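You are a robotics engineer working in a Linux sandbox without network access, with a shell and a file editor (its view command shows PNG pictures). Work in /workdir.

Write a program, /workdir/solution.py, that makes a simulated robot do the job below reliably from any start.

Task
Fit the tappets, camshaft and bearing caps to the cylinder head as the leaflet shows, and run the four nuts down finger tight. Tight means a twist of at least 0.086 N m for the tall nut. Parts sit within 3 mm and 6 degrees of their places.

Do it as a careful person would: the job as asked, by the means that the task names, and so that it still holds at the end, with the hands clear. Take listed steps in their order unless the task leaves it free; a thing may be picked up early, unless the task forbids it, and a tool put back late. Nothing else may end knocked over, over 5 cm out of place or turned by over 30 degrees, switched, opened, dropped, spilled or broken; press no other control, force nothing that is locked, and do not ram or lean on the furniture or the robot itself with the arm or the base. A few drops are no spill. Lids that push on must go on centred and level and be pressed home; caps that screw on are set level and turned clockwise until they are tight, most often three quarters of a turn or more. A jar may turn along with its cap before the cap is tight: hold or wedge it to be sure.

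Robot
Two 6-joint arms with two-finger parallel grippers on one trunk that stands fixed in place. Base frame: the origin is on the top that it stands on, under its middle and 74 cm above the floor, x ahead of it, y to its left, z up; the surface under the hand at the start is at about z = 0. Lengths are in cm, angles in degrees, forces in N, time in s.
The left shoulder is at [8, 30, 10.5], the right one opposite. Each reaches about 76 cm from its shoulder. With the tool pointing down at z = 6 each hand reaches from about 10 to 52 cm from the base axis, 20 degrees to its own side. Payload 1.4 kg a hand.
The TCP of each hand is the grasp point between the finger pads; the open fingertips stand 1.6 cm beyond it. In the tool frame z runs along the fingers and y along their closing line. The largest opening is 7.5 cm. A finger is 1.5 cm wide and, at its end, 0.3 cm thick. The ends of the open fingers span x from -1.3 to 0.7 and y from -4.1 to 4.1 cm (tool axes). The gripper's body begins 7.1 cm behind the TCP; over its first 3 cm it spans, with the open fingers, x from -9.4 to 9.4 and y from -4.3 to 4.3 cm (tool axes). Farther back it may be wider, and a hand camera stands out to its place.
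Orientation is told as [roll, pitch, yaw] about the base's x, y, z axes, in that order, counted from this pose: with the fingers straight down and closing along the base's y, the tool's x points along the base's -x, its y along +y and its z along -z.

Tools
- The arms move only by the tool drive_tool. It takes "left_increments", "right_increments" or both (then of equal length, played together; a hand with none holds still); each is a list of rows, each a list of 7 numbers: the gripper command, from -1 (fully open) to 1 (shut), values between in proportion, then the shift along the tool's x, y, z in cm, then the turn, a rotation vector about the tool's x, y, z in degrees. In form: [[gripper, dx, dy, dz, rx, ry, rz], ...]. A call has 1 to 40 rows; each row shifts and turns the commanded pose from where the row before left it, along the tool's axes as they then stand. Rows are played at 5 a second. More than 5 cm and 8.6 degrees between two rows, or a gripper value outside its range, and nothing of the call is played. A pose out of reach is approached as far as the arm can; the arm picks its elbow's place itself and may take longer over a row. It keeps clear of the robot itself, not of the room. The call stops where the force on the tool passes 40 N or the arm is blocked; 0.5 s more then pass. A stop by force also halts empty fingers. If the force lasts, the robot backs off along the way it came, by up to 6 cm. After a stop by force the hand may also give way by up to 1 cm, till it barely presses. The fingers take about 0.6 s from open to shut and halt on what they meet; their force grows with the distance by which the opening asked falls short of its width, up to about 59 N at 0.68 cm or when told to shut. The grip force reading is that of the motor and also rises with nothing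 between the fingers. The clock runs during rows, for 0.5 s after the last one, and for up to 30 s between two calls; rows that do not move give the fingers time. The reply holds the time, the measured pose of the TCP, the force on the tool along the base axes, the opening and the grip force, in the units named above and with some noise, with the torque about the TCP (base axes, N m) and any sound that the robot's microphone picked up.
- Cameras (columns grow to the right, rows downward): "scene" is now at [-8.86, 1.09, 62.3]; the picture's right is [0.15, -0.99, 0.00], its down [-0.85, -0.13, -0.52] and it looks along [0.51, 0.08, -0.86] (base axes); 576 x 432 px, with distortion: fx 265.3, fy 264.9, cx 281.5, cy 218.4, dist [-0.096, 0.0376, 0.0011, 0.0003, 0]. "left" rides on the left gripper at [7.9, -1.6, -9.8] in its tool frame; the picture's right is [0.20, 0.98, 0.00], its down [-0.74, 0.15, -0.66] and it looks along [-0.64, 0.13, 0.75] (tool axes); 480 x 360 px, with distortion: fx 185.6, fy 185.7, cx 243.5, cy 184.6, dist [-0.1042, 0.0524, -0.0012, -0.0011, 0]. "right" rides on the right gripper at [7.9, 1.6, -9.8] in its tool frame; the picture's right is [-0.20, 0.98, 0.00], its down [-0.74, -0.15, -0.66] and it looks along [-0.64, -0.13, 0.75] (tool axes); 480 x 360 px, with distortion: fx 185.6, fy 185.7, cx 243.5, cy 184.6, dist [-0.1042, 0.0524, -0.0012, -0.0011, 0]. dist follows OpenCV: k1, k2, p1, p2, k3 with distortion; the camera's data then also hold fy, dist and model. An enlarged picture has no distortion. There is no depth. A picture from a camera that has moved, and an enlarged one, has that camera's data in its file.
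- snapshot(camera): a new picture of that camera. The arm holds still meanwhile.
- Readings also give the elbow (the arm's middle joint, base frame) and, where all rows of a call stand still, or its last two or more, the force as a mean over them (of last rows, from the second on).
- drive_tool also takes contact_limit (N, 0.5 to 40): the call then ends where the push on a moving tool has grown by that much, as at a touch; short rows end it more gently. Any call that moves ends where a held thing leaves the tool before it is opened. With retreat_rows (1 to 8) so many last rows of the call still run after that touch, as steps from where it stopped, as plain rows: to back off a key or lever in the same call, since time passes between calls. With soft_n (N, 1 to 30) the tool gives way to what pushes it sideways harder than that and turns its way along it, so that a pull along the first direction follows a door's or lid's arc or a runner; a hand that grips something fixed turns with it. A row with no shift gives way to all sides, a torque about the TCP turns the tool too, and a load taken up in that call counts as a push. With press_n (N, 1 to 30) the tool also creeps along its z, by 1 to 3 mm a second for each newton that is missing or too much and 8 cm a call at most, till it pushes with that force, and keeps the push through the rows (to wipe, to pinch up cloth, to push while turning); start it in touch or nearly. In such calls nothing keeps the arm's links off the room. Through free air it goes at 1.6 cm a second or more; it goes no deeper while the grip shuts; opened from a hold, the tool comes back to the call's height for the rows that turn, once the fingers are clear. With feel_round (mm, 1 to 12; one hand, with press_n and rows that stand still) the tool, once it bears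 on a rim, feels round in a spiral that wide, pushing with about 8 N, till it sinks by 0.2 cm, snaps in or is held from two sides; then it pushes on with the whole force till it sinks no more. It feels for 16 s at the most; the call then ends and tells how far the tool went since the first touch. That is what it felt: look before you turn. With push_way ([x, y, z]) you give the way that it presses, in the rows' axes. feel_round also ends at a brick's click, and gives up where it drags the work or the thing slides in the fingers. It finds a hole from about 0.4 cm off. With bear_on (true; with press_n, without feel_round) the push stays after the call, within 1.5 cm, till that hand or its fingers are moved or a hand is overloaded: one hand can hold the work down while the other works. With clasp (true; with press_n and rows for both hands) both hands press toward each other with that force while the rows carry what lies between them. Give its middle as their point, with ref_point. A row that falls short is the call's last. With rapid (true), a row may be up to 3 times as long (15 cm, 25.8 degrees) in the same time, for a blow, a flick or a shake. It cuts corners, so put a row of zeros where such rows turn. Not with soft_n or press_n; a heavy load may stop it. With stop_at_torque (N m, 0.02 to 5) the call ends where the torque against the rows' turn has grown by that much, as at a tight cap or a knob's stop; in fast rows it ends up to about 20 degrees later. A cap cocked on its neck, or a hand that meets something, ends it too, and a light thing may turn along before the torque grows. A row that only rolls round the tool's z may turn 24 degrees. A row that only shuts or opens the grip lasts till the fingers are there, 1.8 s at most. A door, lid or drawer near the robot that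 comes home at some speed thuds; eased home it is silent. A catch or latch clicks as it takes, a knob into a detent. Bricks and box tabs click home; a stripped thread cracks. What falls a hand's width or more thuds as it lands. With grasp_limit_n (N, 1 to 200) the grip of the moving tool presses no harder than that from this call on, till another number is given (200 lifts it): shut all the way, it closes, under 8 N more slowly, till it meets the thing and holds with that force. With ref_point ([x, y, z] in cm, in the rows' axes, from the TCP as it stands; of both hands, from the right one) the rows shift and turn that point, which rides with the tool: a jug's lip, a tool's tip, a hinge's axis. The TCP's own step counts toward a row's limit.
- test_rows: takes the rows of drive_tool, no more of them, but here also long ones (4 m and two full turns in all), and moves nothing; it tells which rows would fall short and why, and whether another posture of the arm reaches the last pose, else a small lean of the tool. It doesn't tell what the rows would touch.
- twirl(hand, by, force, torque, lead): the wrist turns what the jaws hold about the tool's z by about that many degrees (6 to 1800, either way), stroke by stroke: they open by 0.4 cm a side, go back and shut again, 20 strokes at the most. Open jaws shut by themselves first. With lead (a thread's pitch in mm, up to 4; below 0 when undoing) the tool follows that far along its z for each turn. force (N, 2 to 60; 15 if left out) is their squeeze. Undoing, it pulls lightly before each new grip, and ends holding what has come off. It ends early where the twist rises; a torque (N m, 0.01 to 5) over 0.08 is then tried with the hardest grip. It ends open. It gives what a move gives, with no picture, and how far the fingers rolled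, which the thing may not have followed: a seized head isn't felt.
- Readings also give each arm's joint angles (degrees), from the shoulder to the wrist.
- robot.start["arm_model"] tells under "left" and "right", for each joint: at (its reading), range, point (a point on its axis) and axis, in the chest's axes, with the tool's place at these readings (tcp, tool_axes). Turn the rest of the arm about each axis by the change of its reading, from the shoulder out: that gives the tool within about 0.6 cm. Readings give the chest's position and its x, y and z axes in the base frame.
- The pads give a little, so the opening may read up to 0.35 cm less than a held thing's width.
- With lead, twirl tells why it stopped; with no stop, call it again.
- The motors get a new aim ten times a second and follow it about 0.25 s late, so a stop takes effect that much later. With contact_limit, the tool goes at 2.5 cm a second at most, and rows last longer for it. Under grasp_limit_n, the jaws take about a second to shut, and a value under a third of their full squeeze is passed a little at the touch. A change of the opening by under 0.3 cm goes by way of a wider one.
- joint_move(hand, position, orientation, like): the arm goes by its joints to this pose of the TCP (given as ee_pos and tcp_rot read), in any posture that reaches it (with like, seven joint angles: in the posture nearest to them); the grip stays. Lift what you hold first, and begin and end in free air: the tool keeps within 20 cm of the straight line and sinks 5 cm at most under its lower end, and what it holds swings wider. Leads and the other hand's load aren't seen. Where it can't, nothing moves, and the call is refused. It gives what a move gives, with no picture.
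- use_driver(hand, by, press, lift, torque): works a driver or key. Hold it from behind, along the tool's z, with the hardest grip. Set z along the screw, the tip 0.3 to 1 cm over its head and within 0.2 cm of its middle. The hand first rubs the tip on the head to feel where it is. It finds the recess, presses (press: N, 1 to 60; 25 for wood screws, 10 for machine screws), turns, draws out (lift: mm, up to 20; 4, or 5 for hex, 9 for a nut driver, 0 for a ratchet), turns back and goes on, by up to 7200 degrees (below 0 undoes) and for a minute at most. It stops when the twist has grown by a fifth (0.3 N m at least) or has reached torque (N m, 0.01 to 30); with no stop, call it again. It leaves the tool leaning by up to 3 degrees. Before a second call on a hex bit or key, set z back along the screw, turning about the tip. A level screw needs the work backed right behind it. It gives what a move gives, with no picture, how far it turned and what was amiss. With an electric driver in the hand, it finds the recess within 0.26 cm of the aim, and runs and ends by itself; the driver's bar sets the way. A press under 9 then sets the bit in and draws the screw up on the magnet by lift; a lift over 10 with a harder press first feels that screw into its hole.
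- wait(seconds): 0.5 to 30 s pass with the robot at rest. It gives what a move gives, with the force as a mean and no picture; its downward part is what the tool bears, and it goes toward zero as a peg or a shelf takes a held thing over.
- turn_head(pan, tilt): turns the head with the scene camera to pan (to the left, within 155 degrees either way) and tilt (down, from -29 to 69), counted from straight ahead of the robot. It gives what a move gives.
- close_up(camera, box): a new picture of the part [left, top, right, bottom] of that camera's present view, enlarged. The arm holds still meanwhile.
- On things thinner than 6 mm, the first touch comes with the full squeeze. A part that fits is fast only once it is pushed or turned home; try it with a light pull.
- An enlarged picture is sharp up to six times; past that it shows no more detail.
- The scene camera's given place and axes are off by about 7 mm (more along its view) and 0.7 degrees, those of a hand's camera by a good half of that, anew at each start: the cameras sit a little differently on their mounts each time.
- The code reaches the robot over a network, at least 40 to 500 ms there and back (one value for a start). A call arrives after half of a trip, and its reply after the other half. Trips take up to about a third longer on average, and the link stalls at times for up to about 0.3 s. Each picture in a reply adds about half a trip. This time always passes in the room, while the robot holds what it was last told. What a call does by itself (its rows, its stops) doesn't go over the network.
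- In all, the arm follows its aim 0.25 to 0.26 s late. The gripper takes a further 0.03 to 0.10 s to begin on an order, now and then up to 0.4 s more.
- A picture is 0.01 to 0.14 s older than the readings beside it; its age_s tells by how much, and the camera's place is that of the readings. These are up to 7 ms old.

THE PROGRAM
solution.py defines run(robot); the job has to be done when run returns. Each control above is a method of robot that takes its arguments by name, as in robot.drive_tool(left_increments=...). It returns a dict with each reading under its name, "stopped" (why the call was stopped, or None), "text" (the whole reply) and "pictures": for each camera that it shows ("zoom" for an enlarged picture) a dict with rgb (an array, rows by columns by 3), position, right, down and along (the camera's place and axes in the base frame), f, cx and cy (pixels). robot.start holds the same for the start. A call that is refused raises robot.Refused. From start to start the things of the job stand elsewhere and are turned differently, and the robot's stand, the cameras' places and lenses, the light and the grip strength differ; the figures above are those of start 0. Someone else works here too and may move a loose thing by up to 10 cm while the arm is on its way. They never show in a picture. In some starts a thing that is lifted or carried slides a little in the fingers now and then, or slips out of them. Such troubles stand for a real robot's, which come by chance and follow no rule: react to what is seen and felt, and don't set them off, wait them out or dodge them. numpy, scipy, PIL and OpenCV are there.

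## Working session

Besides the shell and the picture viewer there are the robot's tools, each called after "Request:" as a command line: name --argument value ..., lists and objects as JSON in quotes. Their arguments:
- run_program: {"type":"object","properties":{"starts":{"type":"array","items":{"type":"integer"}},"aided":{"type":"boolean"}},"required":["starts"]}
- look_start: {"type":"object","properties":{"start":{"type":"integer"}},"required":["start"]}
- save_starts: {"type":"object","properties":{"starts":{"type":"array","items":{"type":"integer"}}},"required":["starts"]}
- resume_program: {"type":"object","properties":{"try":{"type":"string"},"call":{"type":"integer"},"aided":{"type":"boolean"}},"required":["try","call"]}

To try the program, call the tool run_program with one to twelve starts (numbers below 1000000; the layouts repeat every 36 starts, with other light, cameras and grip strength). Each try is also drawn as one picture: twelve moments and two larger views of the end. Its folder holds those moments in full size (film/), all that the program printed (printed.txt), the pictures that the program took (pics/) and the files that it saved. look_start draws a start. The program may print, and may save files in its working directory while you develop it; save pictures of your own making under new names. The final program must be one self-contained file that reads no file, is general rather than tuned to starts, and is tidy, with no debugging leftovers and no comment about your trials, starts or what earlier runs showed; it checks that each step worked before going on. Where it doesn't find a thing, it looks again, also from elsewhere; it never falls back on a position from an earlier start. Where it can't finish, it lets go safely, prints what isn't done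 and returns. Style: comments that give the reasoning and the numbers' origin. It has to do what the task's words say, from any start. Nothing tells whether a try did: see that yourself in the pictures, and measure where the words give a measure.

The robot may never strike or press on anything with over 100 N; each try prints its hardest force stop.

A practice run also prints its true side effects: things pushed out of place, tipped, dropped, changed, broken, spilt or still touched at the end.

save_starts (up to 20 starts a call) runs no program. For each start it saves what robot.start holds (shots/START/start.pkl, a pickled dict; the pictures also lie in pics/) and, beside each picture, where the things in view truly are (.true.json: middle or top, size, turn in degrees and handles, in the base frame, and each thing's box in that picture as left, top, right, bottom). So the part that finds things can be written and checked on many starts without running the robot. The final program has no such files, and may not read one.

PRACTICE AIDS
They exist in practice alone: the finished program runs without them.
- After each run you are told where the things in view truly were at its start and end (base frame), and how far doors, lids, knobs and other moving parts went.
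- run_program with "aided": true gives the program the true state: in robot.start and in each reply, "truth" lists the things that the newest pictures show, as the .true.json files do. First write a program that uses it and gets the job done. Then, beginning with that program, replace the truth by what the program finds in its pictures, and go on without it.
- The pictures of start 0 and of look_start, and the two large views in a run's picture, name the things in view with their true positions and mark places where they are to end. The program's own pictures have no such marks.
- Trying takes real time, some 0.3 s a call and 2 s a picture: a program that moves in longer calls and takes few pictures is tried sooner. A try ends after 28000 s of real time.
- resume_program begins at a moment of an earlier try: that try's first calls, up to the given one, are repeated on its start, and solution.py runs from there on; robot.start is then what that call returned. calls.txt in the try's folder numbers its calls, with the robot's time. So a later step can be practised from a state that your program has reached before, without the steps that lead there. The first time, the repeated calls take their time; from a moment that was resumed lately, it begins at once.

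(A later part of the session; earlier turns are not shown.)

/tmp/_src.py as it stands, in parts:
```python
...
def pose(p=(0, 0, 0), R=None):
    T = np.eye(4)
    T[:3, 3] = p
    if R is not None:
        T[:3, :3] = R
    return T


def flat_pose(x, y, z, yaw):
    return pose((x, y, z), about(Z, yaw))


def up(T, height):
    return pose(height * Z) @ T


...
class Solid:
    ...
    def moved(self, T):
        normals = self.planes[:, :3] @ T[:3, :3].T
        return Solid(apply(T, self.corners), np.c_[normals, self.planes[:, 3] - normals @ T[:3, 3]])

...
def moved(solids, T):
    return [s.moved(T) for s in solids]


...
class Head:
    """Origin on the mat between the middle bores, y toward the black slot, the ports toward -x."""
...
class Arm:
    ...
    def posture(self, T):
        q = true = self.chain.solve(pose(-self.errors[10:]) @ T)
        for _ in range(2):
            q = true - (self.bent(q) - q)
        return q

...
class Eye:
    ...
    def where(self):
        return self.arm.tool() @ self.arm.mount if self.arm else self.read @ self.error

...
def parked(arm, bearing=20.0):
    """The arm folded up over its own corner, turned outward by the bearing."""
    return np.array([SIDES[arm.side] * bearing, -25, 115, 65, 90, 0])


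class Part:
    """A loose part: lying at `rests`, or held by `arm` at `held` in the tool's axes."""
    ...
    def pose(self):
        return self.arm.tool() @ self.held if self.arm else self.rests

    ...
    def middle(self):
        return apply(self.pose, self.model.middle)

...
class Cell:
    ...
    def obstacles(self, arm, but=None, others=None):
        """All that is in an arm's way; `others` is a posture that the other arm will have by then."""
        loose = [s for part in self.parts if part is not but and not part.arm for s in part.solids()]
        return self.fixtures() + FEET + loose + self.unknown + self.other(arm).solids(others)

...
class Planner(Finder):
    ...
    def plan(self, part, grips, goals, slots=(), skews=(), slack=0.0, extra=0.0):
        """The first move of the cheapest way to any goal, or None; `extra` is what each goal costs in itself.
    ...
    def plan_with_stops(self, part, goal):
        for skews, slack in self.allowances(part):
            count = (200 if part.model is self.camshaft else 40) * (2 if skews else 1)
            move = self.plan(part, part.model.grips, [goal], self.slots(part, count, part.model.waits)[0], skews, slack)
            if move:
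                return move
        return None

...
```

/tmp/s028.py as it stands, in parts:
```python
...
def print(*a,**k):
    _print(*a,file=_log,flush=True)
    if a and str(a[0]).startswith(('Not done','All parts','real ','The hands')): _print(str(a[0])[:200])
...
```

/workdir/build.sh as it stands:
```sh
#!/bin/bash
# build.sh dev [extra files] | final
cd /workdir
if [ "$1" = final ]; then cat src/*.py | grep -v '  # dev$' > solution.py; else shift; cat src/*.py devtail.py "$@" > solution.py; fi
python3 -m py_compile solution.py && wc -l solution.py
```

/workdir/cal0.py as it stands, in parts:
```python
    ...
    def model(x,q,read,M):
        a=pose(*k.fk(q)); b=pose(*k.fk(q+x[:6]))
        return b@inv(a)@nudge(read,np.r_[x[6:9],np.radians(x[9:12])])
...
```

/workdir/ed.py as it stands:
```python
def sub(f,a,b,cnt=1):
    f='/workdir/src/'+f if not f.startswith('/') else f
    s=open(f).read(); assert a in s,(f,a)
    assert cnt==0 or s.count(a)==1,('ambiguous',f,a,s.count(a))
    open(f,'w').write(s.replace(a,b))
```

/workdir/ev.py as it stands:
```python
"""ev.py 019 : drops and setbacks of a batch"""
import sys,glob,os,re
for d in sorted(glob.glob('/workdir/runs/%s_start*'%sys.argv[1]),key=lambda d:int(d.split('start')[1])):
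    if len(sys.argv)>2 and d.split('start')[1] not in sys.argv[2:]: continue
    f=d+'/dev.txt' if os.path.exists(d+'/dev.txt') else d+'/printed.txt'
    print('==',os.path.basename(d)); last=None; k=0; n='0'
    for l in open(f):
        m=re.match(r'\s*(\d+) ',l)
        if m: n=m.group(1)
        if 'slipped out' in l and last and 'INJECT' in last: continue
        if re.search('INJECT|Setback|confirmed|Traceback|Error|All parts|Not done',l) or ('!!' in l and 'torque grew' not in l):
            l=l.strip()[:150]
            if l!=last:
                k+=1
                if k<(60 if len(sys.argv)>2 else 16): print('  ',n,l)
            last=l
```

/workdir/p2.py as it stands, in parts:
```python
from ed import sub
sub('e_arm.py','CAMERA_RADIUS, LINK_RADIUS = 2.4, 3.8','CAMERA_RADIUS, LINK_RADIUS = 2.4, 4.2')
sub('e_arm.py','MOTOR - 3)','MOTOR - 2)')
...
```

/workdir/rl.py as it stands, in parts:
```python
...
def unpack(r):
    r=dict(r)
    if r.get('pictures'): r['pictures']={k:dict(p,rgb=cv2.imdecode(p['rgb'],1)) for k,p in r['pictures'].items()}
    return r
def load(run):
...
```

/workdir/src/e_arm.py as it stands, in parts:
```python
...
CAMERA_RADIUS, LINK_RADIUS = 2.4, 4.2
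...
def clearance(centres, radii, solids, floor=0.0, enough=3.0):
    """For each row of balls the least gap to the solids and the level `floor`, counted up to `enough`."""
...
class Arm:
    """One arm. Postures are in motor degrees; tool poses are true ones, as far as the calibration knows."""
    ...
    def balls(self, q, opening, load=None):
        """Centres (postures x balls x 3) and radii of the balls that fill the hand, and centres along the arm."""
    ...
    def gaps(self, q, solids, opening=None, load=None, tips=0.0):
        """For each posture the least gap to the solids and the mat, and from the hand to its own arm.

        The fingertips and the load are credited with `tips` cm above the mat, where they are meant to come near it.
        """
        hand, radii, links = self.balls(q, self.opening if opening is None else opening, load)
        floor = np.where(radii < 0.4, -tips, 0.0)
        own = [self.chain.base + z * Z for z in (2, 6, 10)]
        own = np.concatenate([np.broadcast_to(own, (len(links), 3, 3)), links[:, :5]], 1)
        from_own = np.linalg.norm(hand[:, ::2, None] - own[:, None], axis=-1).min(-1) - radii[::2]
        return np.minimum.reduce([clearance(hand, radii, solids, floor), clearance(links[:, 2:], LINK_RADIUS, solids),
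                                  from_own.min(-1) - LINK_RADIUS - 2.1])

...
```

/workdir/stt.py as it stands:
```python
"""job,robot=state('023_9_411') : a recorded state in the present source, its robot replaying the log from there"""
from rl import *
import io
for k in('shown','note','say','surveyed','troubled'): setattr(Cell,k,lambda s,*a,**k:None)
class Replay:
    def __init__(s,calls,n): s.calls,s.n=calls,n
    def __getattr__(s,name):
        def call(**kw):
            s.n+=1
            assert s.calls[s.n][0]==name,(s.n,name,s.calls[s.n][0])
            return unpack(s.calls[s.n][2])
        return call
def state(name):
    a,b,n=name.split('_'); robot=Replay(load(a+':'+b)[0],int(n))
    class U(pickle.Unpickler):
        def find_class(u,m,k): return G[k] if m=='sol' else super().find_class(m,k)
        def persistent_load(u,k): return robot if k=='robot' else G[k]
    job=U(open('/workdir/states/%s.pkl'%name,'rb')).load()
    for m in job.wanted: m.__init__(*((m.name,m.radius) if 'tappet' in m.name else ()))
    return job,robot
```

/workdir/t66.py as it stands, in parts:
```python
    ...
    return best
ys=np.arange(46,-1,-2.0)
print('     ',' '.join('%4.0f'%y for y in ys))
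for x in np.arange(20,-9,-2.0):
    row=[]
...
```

```bash
cd /workdir && cat > p3.py <<'E'
from ed import sub
sub('e_arm.py','''        from_own = np.linalg.norm(hand[:, ::2, None] - own[:, None], axis=-1).min(-1) - radii[::2]
''','''        # The robot's guard keeps the hand off its own arm too, but knows of no load, so that gets 2 cm more.
        from_own = np.linalg.norm(hand[:, ::2, None] - own[:, None], axis=-1).min(-1) - np.where(radii, radii, 2)[::2]
''')
sub('e_arm.py','- LINK_RADIUS - 2.1])','- LINK_RADIUS])')
E
python3 p3.py; cat > t68.py <<'E'
from rl import *
calls,_=load('033:8')
start=unpack(calls[0][2])
class R: pass
r=R(); r.start=start
arm=Arm(r,'right')
_,arm.errors,arm.mount=pickle.load(open('runs/033_start8/guard_right.pkl','rb'))
head=flat_pose(31,-3.3,0,0)
print([t for t in start['truth'] if 'head' in t['name']])
print('gap to the head',arm.gaps(np.array([34,11,131,66,91,-2.]),moved(Head().bulk,head),3.3,tips=0.8), clearance(*arm.balls(np.array([34,11,131,66,91,-2.]),3.3)[:2],moved(Head().bulk,head),-9))
E
python3 t68.py; sed -i 's/np.arange(20,-9,-2.0)/np.arange(18,-5,-1.0)/; s/ys=np.arange(46,-1,-2.0)/ys=np.arange(44,15,-2.0)/' t66.py
(python3 t66.py s) 2>&1 & (python3 t66.py n 20 > /tmp/n.txt); wait; cat /tmp/n.txt
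```

```text
[]
gap to the head [-1.77] [-0.22]
        44   42   40   38   36   34   32   30   28   26   24   22   20   18   16
  18   0.3  0.3  0.4  0.4  0.5  0.5  0.5  0.5  0.5  0.5  0.5  0.4  0.5  0.7  0.6
  17   0.3  0.4  0.4  0.4  0.5  0.5  0.5  0.5  0.5  0.5  0.5  0.4  0.5  0.7  0.5
  16   0.3  0.4  0.5  0.5  0.5  0.5  0.5  0.5  0.5  0.5  0.5  0.5  0.5  0.4  0.5
  15   0.3  0.4  0.6  0.6  0.7  0.6  0.7  0.8  0.7  0.5  0.5  0.5  0.5  0.4  0.4
  14   0.4  0.4  0.6  0.7  1.7  3.7   1~   2~  1.9  0.8  0.5  0.5  0.5  0.4  0.5
  13   0.4  0.6  0.6  0.8   2~    .    .    .    .  2.1  0.6  0.5  0.5  0.4  0.4
  12   0.4  0.6  0.7  0.9    .    .    .    .    .    .  0.9  0.6  0.5  0.4  0.4
  11   0.4  0.8  0.7   1~    .    .    .    .    .    .   2~   1~  0.5  0.5  0.4
  10   0.4  1.3    #    #    #    #    #    #    #    #    #    #    #  0.5  0.4
   9   0.4  1.5    #    #    #    #    #    #    #    #    #    #    #  1.5  0.5
   8   0.4  1.5    #    #    #    #    #    #    #    #    #    #    #  1.6  0.4
   7   0.4  1.6    #    #    #    #    #    #    #    #    #    #    #  1.7  0.4
   6   0.5  1.6    #    #    #    #    #    #    #    #    #    #    #  2.1  0.4
   5   0.5  1.6    #    #    #    #    #    #    #    #    #    #    #  1.9  0.5
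   4   0.5  1.6    #    #    #    #    #    #    #    #    #    #    #  2.1  0.5
   3   0.5  1.6    #    #    #    #    #    #    #    #    #    #    #  2.1  0.5
   2   0.4  0.6    #    #    #    #    #    #    #    #    #    #    #  2.2  0.7
   1   0.3  0.4  0.7   2~    .    .    .    .    .    .    .   1~  1.0  0.7  0.8
   0   0.3  0.4  0.6  1.3   3~   2~   2~    .    .    .  1.3  1.0  0.6  0.5  0.7
  -1   0.3  0.4  0.6  1.0  1.9  1.7  1.4  1.1  2.0   2~  0.9  0.6  0.6  0.5  0.6
  -2   0.3  0.4  0.7  0.9  1.6  1.4  1.0  0.7  0.8  0.8  0.8  0.6  0.5  0.4  0.6
  -3   0.3  0.5  0.6  0.8  0.9  0.9  0.8  0.7  0.5  0.5  0.6  0.5  0.5  0.4  0.5
  -4   0.3  0.5  0.6  0.7  0.8  0.9  0.8  0.7  0.5  0.4  0.5  0.4  0.4  0.3  0.4
        44   42   40   38   36   34   32   30   28   26   24   22   20   18   16
  18   0.4  0.4  0.4  0.5  0.5  0.5  0.6  0.7  0.7  0.4  0.5  0.5  0.6  1.3  1.0
  17   0.4  0.4  0.4  0.4  0.5  0.5  0.6  0.8  1.0  0.5  0.5  0.5  0.6  0.8  0.9
  16   0.3  0.4  0.4  0.4  0.5  0.5  0.7  1.0  1.3  0.5  0.5  0.6  0.6  0.5  0.5
  15   0.3  0.5  0.5  0.6  0.5  0.6  0.9  1.2   2~  0.5  0.5  0.6  0.6  0.5  0.5
  14   0.5  0.5  0.7  1.0  1.2   1~   1~   2~    .  0.6  0.6  0.6  0.6  0.6  0.5
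  13   0.4  0.6  1.0  1.3   1~    .    .    .    .  1.0  0.8  0.7  0.7  0.7  0.5
  12   0.5  0.6  1.5   1~    .    .    .    .    .   2~  1.1  1.0  1.0  0.8  0.5
  11   0.6  0.7  2.2    .    .    .    .    .    .    .    .    .    .  0.5  0.4
  10   0.6  0.9    #    #    #    #    #    #    #    #    #    #    #  1.1  0.4
   9   0.7  1.1    #    #    #    #    #    #    #    #    #    #    #  1.2  0.6
   8   0.7  1.1    #    #    #    #    #    #    #    #    #    #    #  1.2  0.6
   7   0.6  1.1    #    #    #    #    #    #    #    #    #    #    #   2~  0.6
   6   0.6  1.1    #    #    #    #    #    #    #    #    #    #    #    .  0.7
   5   0.6  1.2    #    #    #    #    #    #    #    #    #    #    #    .  0.7
   4   0.6  1.2    #    #    #    #    #    #    #    #    #    #    #    .  0.8
   3   0.5  1.1    #    #    #    #    #    #    #    #    #    #    #    .  0.9
   2   0.4  1.0    #    #    #    #    #    #    #    #    #    #    #    .  0.9
   1   0.4  0.5  1.3    .    .    .    .    .    .    .    .    .  1.1  0.6  0.7
   0   0.4  0.5  1.3   1~    .    .    .    .    .    .    .   2~  1.0  0.6  0.7
  -1   0.4  0.5  0.8  1.2    .    .    .    .    .    .   1~  1.1  0.9  0.6  0.7
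  -2   0.4  0.5  0.8  1.1  2.2   1~   1~   1~   1~   1~  0.9  0.8  0.8  0.6  0.7
  -3   0.4  0.5  0.7  1.1  1.1  1.0  0.9  0.8  0.7  0.6  0.6  0.5  0.5  0.4  0.6
  -4   0.4  0.5  0.6  0.7  0.9  1.0  0.8  0.7  0.6  0.5  0.5  0.5  0.4  0.4  0.6
```

```bash
cd /workdir && cat > t69.py <<'E'
from stt import *
cv2.setNumThreads(1)
job,robot=state('028_83_182')
job.allowed=lambda *a:True; job.unknown=[]
for a in job.arms.values(): a.q=parked(a).astype(float); a.snags=[]
job.setbacks=0
keep=list(job.parts)
def test(model,x,y,yaw,place):
    job.parts=[p for p in keep if np.linalg.norm(p.middle[:2]-(x,y))>4]
    part=Part(model,flat_pose(x,y,0,yaw)); job.parts.append(part)
    goal=up(job.head@place.seat,place.drop); t=time.time()
    m=job.plan(part,model.grips,[goal]); direct=m is not None
    if not m or m.cost>8: m=job.plan_with_stops(part,goal)
    print(model.name,x,y,yaw,'direct',direct,m and '%.1f %s op %.1f goal %s q %s gap %.2f'%(m.cost,m.arm.side,m.opening,m.goal,m.arm.posture(part.pose@m.grasp).round(),m.arm.gaps(m.arm.posture(part.pose@m.grasp),job.obstacles(m.arm,part),m.opening,tips=0.8)[0]),'%.1fs'%(time.time()-t),flush=True)
P=job.places
for x,y in ((15.1,32.9),(14.6,32.8),(13.6,-20.9),(0.5,14.4),(-4.4,-12.7),(6.8,6.9),(14.5,30)): test(job.small,x,y,0,P[3])
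for x,y in ((15.2,-25.1),(12.4,-21.8),(12.2,-21.8),(15.2,30),(5,17)): test(job.large,x,y,0,P[3])
for yaw in (0,9,20,30,39,50): test(job.nut,3.6,17.45,yaw,P[7])
for yaw in (0,20,40): test(job.nut,15.2,30,yaw,P[7])
for yaw in (0,45,90,135): test(job.cap,17.3,-28.6,yaw,P[5])
for yaw in (60,90,120): test(job.cap,15,-30,yaw,P[5])
E
python3 t69.py
```

```text
small tappet 15.1 32.9 0 direct True 5.0 left op 4.0 goal 0 q [ 33. -33. 150.  60.  91. -23.] gap 0.44 0.2s
small tappet 14.6 32.8 0 direct True 5.3 left op 4.0 goal 0 q [ 34. -35. 150.  61.  91. -22.] gap 0.28 0.2s
small tappet 13.6 -20.9 0 direct True 5.0 right op 4.0 goal 0 q [ 54. -41. 152.  56.  98.  35.] gap 0.66 0.2s
small tappet 0.5 14.4 0 direct True 5.0 left op 4.0 goal 0 q [-113.  -26.  145.   43.   85.  -18.] gap 1.02 0.3s
small tappet -4.4 -12.7 0 direct True 5.5 right op 4.0 goal 0 q [123. -17. 140.  40.  89.  -0.] gap 0.82 0.3s
small tappet 6.8 6.9 0 direct True 6.0 left op 4.0 goal 0 q [-90. -10. 134.  39.  99.  33.] gap 1.03 0.3s
small tappet 14.5 30 0 direct True 7.1 left op 4.0 goal 0 q [ 36. -12. 146.  63. 100. -18.] gap 0.66 0.2s
large tappet 15.2 -25.1 0 direct True 6.7 left op 4.5 goal 0 q [-78.  42.  72.  27. 107.  26.] gap 0.17 0.2s
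large tappet 12.4 -21.8 0 direct True 7.4 right op 4.5 goal 0 q [ 24.   4. 137.  65.  77.  18.] gap 1.45 0.2s
large tappet 12.2 -21.8 0 direct True 7.4 right op 4.5 goal 0 q [ 24.   3. 138.  65.  77.  18.] gap 1.25 0.2s
large tappet 15.2 30 0 direct True 5.2 left op 4.5 goal 0 q [ 20. -25. 148.  61.  94. -20.] gap 0.63 0.2s
large tappet 5 17 0 direct True 4.9 left op 4.5 goal 0 q [-91.  -9. 137.  56.  93. -11.] gap 1.03 0.2s
nut 3.6 17.45 0 direct True 5.5 left op 3.3 goal 0 q [-87.  -4. 137.  57.  98. -22.] gap 0.36 0.1s
nut 3.6 17.45 9 direct True 6.0 left op 3.3 goal 0 q [-84.  -6. 139.  56.  99. -27.] gap 0.16 0.1s
nut 3.6 17.45 20 direct False 5.7 left op 2.5 goal 0 q [-90.   5. 132.  60. 101.   1.] gap 0.82 1.4s
nut 3.6 17.45 30 direct False 5.7 left op 2.5 goal 0 q [-90.  -2. 135.  58.  99.  -8.] gap 0.89 1.4s
nut 3.6 17.45 39 direct True 5.3 left op 3.3 goal 0 q [-95.  -1. 134.  58.  95. -10.] gap 0.61 0.1s
nut 3.6 17.45 50 direct True 5.3 left op 3.3 goal 0 q [-91.  -2. 136.  57.  97. -16.] gap 0.62 0.1s
nut 15.2 30 0 direct True 5.3 left op 3.3 goal 0 q [ 32. -18. 148.  60.  98. -23.] gap 1.15 0.1s
nut 15.2 30 20 direct True 5.8 left op 3.3 goal 0 q [ 51.  -5. 147.  61. 105. -21.] gap 0.52 0.1s
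nut 15.2 30 40 direct False 5.4 left op 2.5 goal 0 q [-22. -31. 150.  63.  71. -49.] gap 0.43 0.9s
cap 17.3 -28.6 0 direct True 5.3 right op 3.8 goal 0 q [  3.   0. 134.  59.  88.   0.] gap 0.80 0.1s
cap 17.3 -28.6 45 direct True 5.5 right op 3.8 goal 0 q [ 28.   5. 132.  62.  95. -19.] gap 0.60 0.1s
cap 17.3 -28.6 90 direct True 4.8 right op 3.8 goal 0 q [ 27. -35. 151.  58.  82. -65.] gap 1.26 0.1s
cap 17.3 -28.6 135 direct True 4.6 right op 3.8 goal 0 q [ -7. -31. 149.  53.  94.  35.] gap 1.26 0.1s
cap 15 -30 60 direct False 5.4 right op 3.0 goal 0 q [  5. -31. 149.  62.  74. -59.] gap 0.83 0.7s
cap 15 -30 90 direct False 5.6 right op 3.0 goal 0 q [ 30. -24. 149.  64.  84. -63.] gap 0.90 0.9s
cap 15 -30 120 direct True 5.1 right op 3.8 goal 0 q [-27. -29. 150.  58.  89.  30.] gap 1.24 0.1s
```

```bash
cd /workdir && ./build.sh dev
```

```text
2839 solution.py
```

Request:
run_program --starts '[119,113,118,111,124,122,125,127,117,109,126,120]' --aided true

```text
start 119: the program ran to its end; ended at 1888 s after 1087 calls; force stops 0; side effects: none; picture: runs/034_start119/film.png
truly, at the start (base frame, cm): small black tappet middle [36.3, -43.3, 1.3], turned 159.0 degrees; large bright tappet middle [25.0, -33.3, 1.3], turned -160.0 degrees; large bright tappet middle [35.1, 29.0, 1.3], turned -26.0 degrees; bearing cap middle [26.0, 21.6, 0.9], turned 104.0 degrees; bearing cap middle [41.7, -20.3, 0.9], turned -7.0 degrees; camshaft middle [43.6, 16.0, 2.0], turned 95.0 degrees; tall nut middle [3.6, 17.3, 0.7], turned -171.0 degrees; tall nut middle [43.6, -9.2, 0.7], turned 70.0 degrees; tall nut middle [16.0, -8.7, 0.7], turned 15.0 degrees; leaflet middle [61.9, 3.0, 13.3], turned -89.0 degrees
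truly, at the end (base frame, cm): small black tappet middle [26.0, -9.3, 7.3], turned -126.0 degrees; large bright tappet middle [26.0, -2.1, 7.3], turned -84.0 degrees; large bright tappet middle [26.0, 2.7, 7.3], turned -86.0 degrees; small black tappet middle [26.0, 9.9, 7.3], turned -159.0 degrees; bearing cap middle [26.0, 6.3, 10.9], turned 90.0 degrees; bearing cap middle [26.0, -5.8, 10.9], turned -90.0 degrees; camshaft middle [26.0, 1.6, 10.0], turned -90.0 degrees; tall nut middle [23.2, 6.3, 12.5], turned -165.0 degrees; tall nut middle [23.2, -5.7, 12.5], turned -170.0 degrees; tall nut middle [28.8, -5.7, 12.5], turned 132.0 degrees; tall nut middle [28.8, 6.3, 12.5], turned 14.0 degrees
All parts are fitted and the four nuts are tight.
real 2576 cpu 96

start 113: the program ran to its end; ended at 2162 s after 1080 calls; force stops 0; side effects: none; picture: runs/034_start113/film.png
truly, at the start (base frame, cm): small black tappet middle [44.3, -33.3, 1.3], turned 21.0 degrees; large bright tappet middle [15.2, -25.1, 1.3], turned 40.0 degrees; large bright tappet middle [39.8, 23.9, 1.3], turned -177.0 degrees; small black tappet middle [47.6, 23.8, 1.3], turned -73.0 degrees; bearing cap middle [18.0, -10.6, 0.9], turned 70.0 degrees; bearing cap middle [34.0, -26.6, 0.9], turned -28.0 degrees; camshaft middle [41.9, 12.4, 2.1], turned -27.0 degrees; tall nut middle [39.6, 36.0, 0.7], turned 134.0 degrees; tall nut middle [30.1, 27.1, 0.7], turned 113.0 degrees; tall nut middle [23.9, -30.9, 0.7], turned 82.0 degrees; tall nut middle [50.8, -23.0, 0.7], turned -167.0 degrees; leaflet middle [64.5, -4.1, 13.3], turned -90.0 degrees
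truly, at the end (base frame, cm): small black tappet middle [31.0, -14.3, 7.3], turned 68.0 degrees; large bright tappet middle [31.0, -7.1, 7.3], turned 146.0 degrees; large bright tappet middle [31.0, -2.3, 7.3], turned 152.0 degrees; small black tappet middle [31.0, 4.9, 7.3], turned -103.0 degrees; bearing cap middle [31.0, 1.4, 10.9], turned 90.0 degrees; bearing cap middle [30.9, -10.7, 10.9], turned -90.0 degrees; camshaft middle [31.0, -3.4, 10.0], turned -90.0 degrees; tall nut middle [33.8, 1.3, 12.5], turned 76.0 degrees; tall nut middle [28.2, 1.3, 12.5], turned 75.0 degrees; tall nut middle [28.2, -10.7, 12.5], turned 136.0 degrees; tall nut middle [33.8, -10.7, 12.5], turned -105.0 degrees
All parts are fitted and the four nuts are tight.
real 2833 cpu 47

start 118: the program ran to its end; ended at 1853 s after 1159 calls; force stops 0; side effects: none; picture: runs/034_start118/film.png
truly, at the start (base frame, cm): small black tappet middle [41.7, -8.0, 1.3], turned 142.0 degrees; large bright tappet middle [12.4, -21.8, 1.3], turned 109.0 degrees; large bright tappet middle [34.7, 48.7, 1.3], turned 174.0 degrees; small black tappet middle [19.9, 16.9, 1.3], turned 122.0 degrees; bearing cap middle [49.6, 26.4, 0.9], turned 80.0 degrees; bearing cap middle [15.6, 1.6, 0.9], turned -84.0 degrees; camshaft middle [38.9, 12.3, 2.2], turned 92.0 degrees; tall nut middle [13.9, 13.6, 0.7], turned -40.0 degrees; tall nut middle [24.6, 31.0, 0.7], turned 124.0 degrees; tall nut middle [36.6, -18.7, 0.7], turned 152.0 degrees; tall nut middle [48.9, -9.2, 0.7], turned -11.0 degrees; leaflet middle [63.6, -6.0, 13.3], turned -88.0 degrees
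truly, at the end (base frame, cm): small black tappet middle [31.0, -4.3, 7.3], turned 158.0 degrees; large bright tappet middle [31.0, 2.9, 7.3], turned 36.0 degrees; large bright tappet middle [31.0, 7.7, 7.3], turned 83.0 degrees; small black tappet middle [31.0, 14.9, 7.3], turned 123.0 degrees; bearing cap middle [30.9, 11.3, 10.9], turned 90.0 degrees; bearing cap middle [31.0, -0.7, 10.9], turned -89.0 degrees; camshaft middle [31.0, 6.7, 10.0], turned -90.0 degrees; tall nut middle [33.8, 11.3, 12.5], turned -105.0 degrees; tall nut middle [28.2, 11.3, 12.5], turned 76.0 degrees; tall nut middle [28.2, -0.7, 12.5], turned -164.0 degrees; tall nut middle [33.8, -0.7, 12.5], turned 15.0 degrees
All parts are fitted and the four nuts are tight.
real 2622 cpu 73

start 111: the program ran to its end; ended at 1911 s after 1081 calls; force stops 0; side effects: none; picture: runs/034_start111/film.png
truly, at the start (base frame, cm): small black tappet middle [49.2, -42.4, 1.3], turned 32.0 degrees; large bright tappet middle [22.8, -50.8, 1.3], turned 135.0 degrees; large bright tappet middle [33.7, 21.4, 1.3], turned 65.0 degrees; small black tappet middle [49.1, -3.1, 1.3], turned 45.0 degrees; bearing cap middle [12.3, 16.1, 0.9], turned -74.0 degrees; bearing cap middle [17.3, -28.6, 0.9], turned -162.0 degrees; camshaft middle [37.4, 2.9, 2.3], turned 100.0 degrees; tall nut middle [48.2, 25.5, 0.7], turned -119.0 degrees; tall nut middle [49.7, 19.5, 0.7], turned -5.0 degrees; tall nut middle [37.2, -40.8, 0.7], turned 35.0 degrees; tall nut middle [39.0, -35.2, 0.7], turned -171.0 degrees; leaflet middle [64.8, -3.9, 13.3], turned -84.0 degrees
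truly, at the end (base frame, cm): small black tappet middle [31.0, -5.1, 7.3], turned 91.0 degrees; large bright tappet middle [31.0, -17.1, 7.3], turned -134.0 degrees; large bright tappet middle [31.0, -12.3, 7.3], turned 34.0 degrees; small black tappet middle [31.0, -24.3, 7.3], turned 15.0 degrees; bearing cap middle [31.0, -8.7, 10.9], turned 90.0 degrees; bearing cap middle [30.9, -20.7, 10.9], turned -90.0 degrees; camshaft middle [31.0, -13.4, 10.0], turned -90.0 degrees; tall nut middle [28.2, -8.7, 12.5], turned -166.0 degrees; tall nut middle [33.8, -8.7, 12.5], turned -49.0 degrees; tall nut middle [33.8, -20.7, 12.5], turned 13.0 degrees; tall nut middle [28.2, -20.7, 12.5], turned -168.0 degrees
All parts are fitted and the four nuts are tight.
real 2575 cpu 51

start 124: the program ran to its end; ended at 1834 s after 1100 calls; force stops 0; side effects: none; picture: runs/034_start124/film.png
truly, at the start (base frame, cm): small black tappet middle [24.1, -17.8, 1.3], turned 94.0 degrees; large bright tappet middle [31.3, -19.4, 1.3], turned -139.0 degrees; large bright tappet middle [34.3, 25.4, 1.3], turned -11.0 degrees; small black tappet middle [51.8, 33.9, 1.3], turned 102.0 degrees; bearing cap middle [28.3, 39.1, 0.9], turned -59.0 degrees; bearing cap middle [28.1, -30.0, 0.9], turned -8.0 degrees; camshaft middle [44.4, 13.1, 2.0], turned 100.0 degrees; tall nut middle [17.3, 28.9, 0.7], turned 146.0 degrees; tall nut middle [39.4, 42.4, 0.7], turned 85.0 degrees; tall nut middle [42.1, -11.2, 0.7], turned 117.0 degrees; tall nut middle [21.7, -12.8, 0.7], turned -175.0 degrees; leaflet middle [59.7, 4.7, 13.3], turned -87.0 degrees
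truly, at the end (base frame, cm): small black tappet middle [26.0, -4.3, 7.3], turned 109.0 degrees; large bright tappet middle [26.0, 2.9, 7.3], turned -113.0 degrees; large bright tappet middle [26.0, 7.7, 7.3], turned -40.0 degrees; small black tappet middle [26.0, 14.9, 7.3], turned 57.0 degrees; bearing cap middle [26.0, 11.3, 10.9], turned -90.0 degrees; bearing cap middle [26.0, -0.7, 10.9], turned -90.0 degrees; camshaft middle [26.0, 6.6, 10.0], turned -90.0 degrees; tall nut middle [28.8, 11.3, 12.5], turned 134.0 degrees; tall nut middle [23.2, 11.3, 12.5], turned 15.0 degrees; tall nut middle [28.8, -0.7, 12.5], turned 135.0 degrees; tall nut middle [23.2, -0.7, 12.5], turned -167.0 degrees
All parts are fitted and the four nuts are tight.
real 2676 cpu 64

start 122: the program ran to its end; ended at 1767 s after 1030 calls; force stops 0; side effects: none; picture: runs/034_start122/film.png
truly, at the start (base frame, cm): small black tappet middle [17.3, -49.1, 1.3], turned 6.0 degrees; large bright tappet middle [32.9, -52.7, 1.3], turned -14.0 degrees; large bright tappet middle [28.2, 26.1, 1.3], turned 57.0 degrees; small black tappet middle [0.5, 14.4, 1.3], turned -112.0 degrees; bearing cap middle [25.6, 15.0, 0.9], turned 114.0 degrees; bearing cap middle [25.1, -38.0, 0.9], turned -58.0 degrees; camshaft middle [34.0, -14.3, 3.7], turned -90.0 degrees; tall nut middle [40.0, 7.0, 0.7], turned 58.0 degrees; tall nut middle [32.4, 2.9, 0.7], turned 64.0 degrees; tall nut middle [6.8, -12.3, 0.7], turned -83.0 degrees; tall nut middle [37.5, -39.1, 0.7], turned 135.0 degrees; leaflet middle [55.9, -15.4, 13.3], turned -93.0 degrees
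truly, at the end (base frame, cm): small black tappet middle [21.0, -24.3, 7.3], turned 114.0 degrees; large bright tappet middle [21.0, -17.1, 7.3], turned 78.0 degrees; large bright tappet middle [21.0, -12.3, 7.3], turned -3.0 degrees; small black tappet middle [21.0, -5.1, 7.3], turned -82.0 degrees; bearing cap middle [21.0, -8.8, 10.9], turned 90.0 degrees; bearing cap middle [21.0, -20.7, 10.9], turned -90.0 degrees; camshaft middle [21.0, -13.4, 10.0], turned -90.0 degrees; tall nut middle [18.2, -20.7, 12.5], turned 75.0 degrees; tall nut middle [23.8, -20.7, 12.5], turned -47.0 degrees; tall nut middle [18.2, -8.7, 12.5], turned -105.0 degrees; tall nut middle [23.8, -8.7, 12.5], turned -166.0 degrees; leaflet middle [55.9, -15.4, 13.3], turned -93.0 degrees
All parts are fitted and the four nuts are tight.
real 2647 cpu 55

start 125: the program ran to its end; ended at 1592 s after 984 calls; force stops 0; side effects: none; picture: runs/034_start125/film.png
truly, at the start (base frame, cm): large bright tappet middle [55.1, -28.3, 1.3], turned -79.0 degrees; large bright tappet middle [14.7, 9.3, 1.3], turned 20.0 degrees; small black tappet middle [-4.4, -12.7, 1.3], turned 97.0 degrees; bearing cap middle [29.8, 12.6, 0.9], turned 161.0 degrees; bearing cap middle [54.9, -19.3, 0.9], turned -134.0 degrees; camshaft middle [17.8, -22.4, 2.0], turned 123.0 degrees; tall nut middle [22.4, 7.0, 0.7], turned -169.0 degrees; tall nut middle [18.4, 5.4, 0.7], turned -133.0 degrees; tall nut middle [30.1, -35.7, 0.7], turned -65.0 degrees; leaflet middle [61.7, -2.0, 13.3], turned -44.0 degrees
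truly, at the end (base frame, cm): small black tappet middle [39.1, -23.6, 7.3], turned -141.0 degrees; large bright tappet middle [34.0, -18.5, 7.3], turned -63.0 degrees; small black tappet middle [25.6, -10.0, 7.3], turned 38.0 degrees; bearing cap middle [36.5, -21.0, 10.9], turned 135.0 degrees; bearing cap middle [28.0, -12.5, 10.9], turned -45.0 degrees; camshaft middle [31.4, -15.8, 10.0], turned -45.0 degrees; tall nut middle [34.6, -23.0, 12.5], turned 122.0 degrees; tall nut middle [30.1, -10.5, 12.5], turned -179.0 degrees; tall nut middle [26.1, -14.5, 12.5], turned 0.0 degrees; tall nut middle [38.5, -19.0, 12.5], turned 57.0 degrees
All parts are fitted and the four nuts are tight.
real 2491 cpu 51

start 127: the program ran to its end; ended at 1703 s after 1028 calls; force stops 0; side effects: none; picture: runs/034_start127/film.png
truly, at the start (base frame, cm): small black tappet middle [42.0, -20.9, 1.3], turned -106.0 degrees; large bright tappet middle [34.2, -45.4, 1.3], turned -120.0 degrees; large bright tappet middle [38.9, 14.9, 1.3], turned -67.0 degrees; small black tappet middle [6.8, 6.9, 1.3], turned -161.0 degrees; bearing cap middle [27.9, 20.9, 0.9], turned 31.0 degrees; bearing cap middle [22.1, -31.5, 0.9], turned 48.0 degrees; camshaft middle [35.2, -16.6, 2.3], turned -86.0 degrees; tall nut middle [56.4, 16.0, 0.7], turned -150.0 degrees; tall nut middle [12.4, 15.7, 0.7], turned 180.0 degrees; tall nut middle [33.4, -34.3, 0.7], turned 28.0 degrees; leaflet middle [59.3, -13.4, 13.3], turned -88.0 degrees
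truly, at the end (base frame, cm): small black tappet middle [26.0, 4.9, 7.3], turned -61.0 degrees; large bright tappet middle [26.0, -7.1, 7.3], turned -29.0 degrees; large bright tappet middle [26.0, -2.3, 7.3], turned -113.0 degrees; small black tappet middle [26.0, -14.3, 7.3], turned 154.0 degrees; bearing cap middle [26.0, 1.3, 10.9], turned 90.0 degrees; bearing cap middle [26.0, -10.7, 10.9], turned 91.0 degrees; camshaft middle [26.0, -3.4, 10.0], turned -90.0 degrees; tall nut middle [28.8, -10.7, 12.5], turned 132.0 degrees; tall nut middle [28.8, 1.3, 12.5], turned 135.0 degrees; tall nut middle [23.2, 1.3, 12.5], turned 75.0 degrees; tall nut middle [23.2, -10.7, 12.5], turned -167.0 degrees; leaflet middle [59.3, -13.4, 13.3], turned -88.0 degrees
All parts are fitted and the four nuts are tight.
real 2556 cpu 52

start 117: the program ran to its end; ended at 1688 s after 988 calls; force stops 0; side effects: none; picture: runs/034_start117/film.png
truly, at the start (base frame, cm): small black tappet middle [31.4, -27.2, 1.3], turned -60.0 degrees; large bright tappet middle [39.0, -25.4, 1.3], turned -49.0 degrees; large bright tappet middle [54.0, 32.7, 1.3], turned -159.0 degrees; small black tappet middle [3.5, 11.1, 1.3], turned 136.0 degrees; bearing cap middle [26.9, 30.8, 0.9], turned -5.0 degrees; bearing cap middle [12.5, -13.0, 0.9], turned 130.0 degrees; camshaft middle [39.0, 0.7, 3.7], turned -90.0 degrees; tall nut middle [14.4, 12.2, 0.7], turned -68.0 degrees; tall nut middle [26.7, 23.0, 0.7], turned -17.0 degrees; tall nut middle [46.3, -18.9, 0.7], turned 148.0 degrees; tall nut middle [21.5, -32.5, 0.7], turned 54.0 degrees; leaflet middle [60.1, -6.7, 13.3], turned -93.0 degrees
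truly, at the end (base frame, cm): small black tappet middle [26.0, -9.3, 7.3], turned -15.0 degrees; large bright tappet middle [26.0, -2.1, 7.3], turned 27.0 degrees; large bright tappet middle [26.0, 2.7, 7.3], turned -176.0 degrees; small black tappet middle [26.0, 9.9, 7.3], turned -180.0 degrees; bearing cap middle [26.0, 6.3, 10.9], turned -90.0 degrees; bearing cap middle [26.0, -5.7, 10.9], turned 90.0 degrees; camshaft middle [26.0, 1.6, 10.0], turned -90.0 degrees; tall nut middle [23.2, 6.3, 12.5], turned -47.0 degrees; tall nut middle [28.8, 6.3, 12.5], turned -49.0 degrees; tall nut middle [28.8, -5.7, 12.5], turned -163.0 degrees; tall nut middle [23.2, -5.7, 12.5], turned 135.0 degrees
All parts are fitted and the four nuts are tight.
real 2468 cpu 149

start 109: the program ran to its end; ended at 1755 s after 1071 calls; force stops 0; side effects: none; picture: runs/034_start109/film.png
truly, at the start (base frame, cm): small black tappet middle [51.3, -20.8, 1.3], turned 50.0 degrees; large bright tappet middle [43.7, -16.5, 1.3], turned -149.0 degrees; small black tappet middle [44.3, 27.4, 1.3], turned -135.0 degrees; bearing cap middle [39.9, 39.3, 0.9], turned -166.0 degrees; bearing cap middle [13.8, -11.6, 0.9], turned 13.0 degrees; camshaft middle [44.0, 0.7, 3.7], turned -90.0 degrees; tall nut middle [32.0, 31.9, 0.7], turned -92.0 degrees; tall nut middle [15.6, 22.6, 0.7], turned 96.0 degrees; tall nut middle [19.4, -9.1, 0.7], turned 158.0 degrees; tall nut middle [14.3, -20.1, 0.7], turned 30.0 degrees; leaflet middle [63.3, 4.2, 13.3], turned -93.0 degrees
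truly, at the end (base frame, cm): small black tappet middle [31.0, -9.3, 7.3], turned 80.0 degrees; large bright tappet middle [31.0, -2.1, 7.3], turned -103.0 degrees; large bright tappet middle [31.0, 2.7, 7.3], turned -15.0 degrees; small black tappet middle [31.0, 9.9, 7.3], turned -165.0 degrees; bearing cap middle [31.0, 6.4, 10.9], turned -90.0 degrees; bearing cap middle [31.0, -5.8, 10.9], turned -90.0 degrees; camshaft middle [31.0, 1.7, 10.0], turned -90.0 degrees; tall nut middle [33.8, 6.3, 12.5], turned -166.0 degrees; tall nut middle [28.2, 6.3, 12.5], turned 14.0 degrees; tall nut middle [33.8, -5.7, 12.5], turned 137.0 degrees; tall nut middle [28.2, -5.7, 12.5], turned 75.0 degrees
All parts are fitted and the four nuts are tight.
real 2520 cpu 50

start 126: the program ran to its end; ended at 1774 s after 1107 calls; force stops 0; side effects: none; picture: runs/034_start126/film.png
truly, at the start (base frame, cm): small black tappet middle [13.6, -20.9, 1.3], turned -71.0 degrees; large bright tappet middle [37.5, -24.7, 1.3], turned -145.0 degrees; large bright tappet middle [15.6, -7.0, 1.3], turned 160.0 degrees; small black tappet middle [41.8, 14.2, 1.3], turned -132.0 degrees; bearing cap middle [36.8, 31.0, 0.9], turned 101.0 degrees; bearing cap middle [48.1, -39.2, 0.9], turned -77.0 degrees; camshaft middle [44.0, -4.3, 3.7], turned -90.0 degrees; tall nut middle [19.0, 24.3, 0.7], turned -64.0 degrees; tall nut middle [46.8, 37.4, 0.7], turned 75.0 degrees; tall nut middle [21.1, -9.3, 0.7], turned -48.0 degrees; tall nut middle [29.1, -25.2, 0.7], turned 174.0 degrees; leaflet middle [62.5, 1.4, 13.3], turned -93.0 degrees
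truly, at the end (base frame, cm): small black tappet middle [31.0, -14.3, 7.3], turned -41.0 degrees; large bright tappet middle [31.0, -7.1, 7.3], turned -99.0 degrees; large bright tappet middle [31.0, -2.3, 7.3], turned 176.0 degrees; small black tappet middle [31.0, 4.9, 7.3], turned -148.0 degrees; bearing cap middle [30.9, 1.3, 10.9], turned 90.0 degrees; bearing cap middle [31.0, -10.7, 10.9], turned -90.0 degrees; camshaft middle [31.0, -3.4, 10.0], turned -90.0 degrees; tall nut middle [28.2, 1.3, 12.5], turned -165.0 degrees; tall nut middle [33.8, 1.3, 12.5], turned 14.0 degrees; tall nut middle [28.2, -10.7, 12.5], turned -104.0 degrees; tall nut middle [33.8, -10.7, 12.5], turned -163.0 degrees
All parts are fitted and the four nuts are tight.
real 2495 cpu 54

start 120: the program ran to its end; ended at 1746 s after 1091 calls; force stops 0; side effects: none; picture: runs/034_start120/film.png
truly, at the start (base frame, cm): small black tappet middle [12.4, 1.8, 1.3], turned 75.0 degrees; large bright tappet middle [32.8, -26.7, 1.3], turned 26.0 degrees; large bright tappet middle [41.5, 21.5, 1.3], turned -151.0 degrees; small black tappet middle [30.9, 46.6, 1.3], turned 167.0 degrees; bearing cap middle [33.4, 33.4, 0.9], turned -79.0 degrees; bearing cap middle [16.1, 11.6, 0.9], turned -3.0 degrees; camshaft middle [49.9, 7.5, 2.0], turned -91.0 degrees; tall nut middle [32.7, 39.0, 0.7], turned -158.0 degrees; tall nut middle [30.3, 27.7, 0.7], turned -169.0 degrees; tall nut middle [45.4, -23.2, 0.7], turned 39.0 degrees; tall nut middle [49.1, -11.2, 0.7], turned 73.0 degrees; leaflet middle [65.3, 4.6, 13.3], turned -94.0 degrees
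truly, at the end (base frame, cm): small black tappet middle [31.0, -4.3, 7.3], turned 45.0 degrees; large bright tappet middle [31.0, 2.9, 7.3], turned 72.0 degrees; large bright tappet middle [31.0, 7.7, 7.3], turned -167.0 degrees; small black tappet middle [31.0, 14.9, 7.3], turned 92.0 degrees; bearing cap middle [31.0, 11.4, 10.9], turned -90.0 degrees; bearing cap middle [31.0, -0.8, 10.9], turned -90.0 degrees; camshaft middle [31.0, 6.6, 10.0], turned -90.0 degrees; tall nut middle [28.2, 11.3, 12.5], turned 73.0 degrees; tall nut middle [33.8, 11.3, 12.5], turned 131.0 degrees; tall nut middle [28.2, -0.7, 12.5], turned 71.0 degrees; tall nut middle [33.8, -0.7, 12.5], turned 73.0 degrees
All parts are fitted and the four nuts are tight.
real 2457 cpu 54
```

```bash
cd /workdir; python3 ev.py 034; grep -l leant runs/034*/dev.txt; mkdir -p src_034 && cp src/*.py src_034/
```

```text
== 034_start109
   1068 All parts are fitted and the four nuts are tight.
== 034_start111
   1077 All parts are fitted and the four nuts are tight.
== 034_start113
   1077 All parts are fitted and the four nuts are tight.
== 034_start117
   120 120 !! ['stopped in row 12 (left hand): the held thing left the tool; the commanded pose is now the measured one']
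   120 Setback: a part slipped out of the fingers.
   985 All parts are fitted and the four nuts are tight.
== 034_start118
   1155 All parts are fitted and the four nuts are tight.
== 034_start119
   247 Setback: a small tappet is not to be found.
   347 347 !! ["left hand out of reach, approached as far as the arm can: row 8 (row 8: the arm would meet the robot's body; short by 0.3 cm and 1.0 degrees)
   347 Setback: the left arm was stopped on its way.
   349 349 !! ["left hand out of reach, approached as far as the arm can: row 1 (row 1: the arm would meet the robot's body; short by 0.4 cm and 1.0 degrees)
   940 Setback: a nut is not where it should be.
   1083 All parts are fitted and the four nuts are tight.
== 034_start120
   285 285 !! ['stopped in row 9 (right hand): the held thing left the tool; the commanded pose is now the measured one']
   285 Setback: a part slipped out of the fingers.
   1087 All parts are fitted and the four nuts are tight.
== 034_start122
   1027 All parts are fitted and the four nuts are tight.
== 034_start124
   113 Setback: a large tappet is not where it should be.
   1096 All parts are fitted and the four nuts are tight.
== 034_start125
   980 All parts are fitted and the four nuts are tight.
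== 034_start126
   1104 All parts are fitted and the four nuts are tight.
== 034_start127
   1023 All parts are fitted and the four nuts are tight.
```

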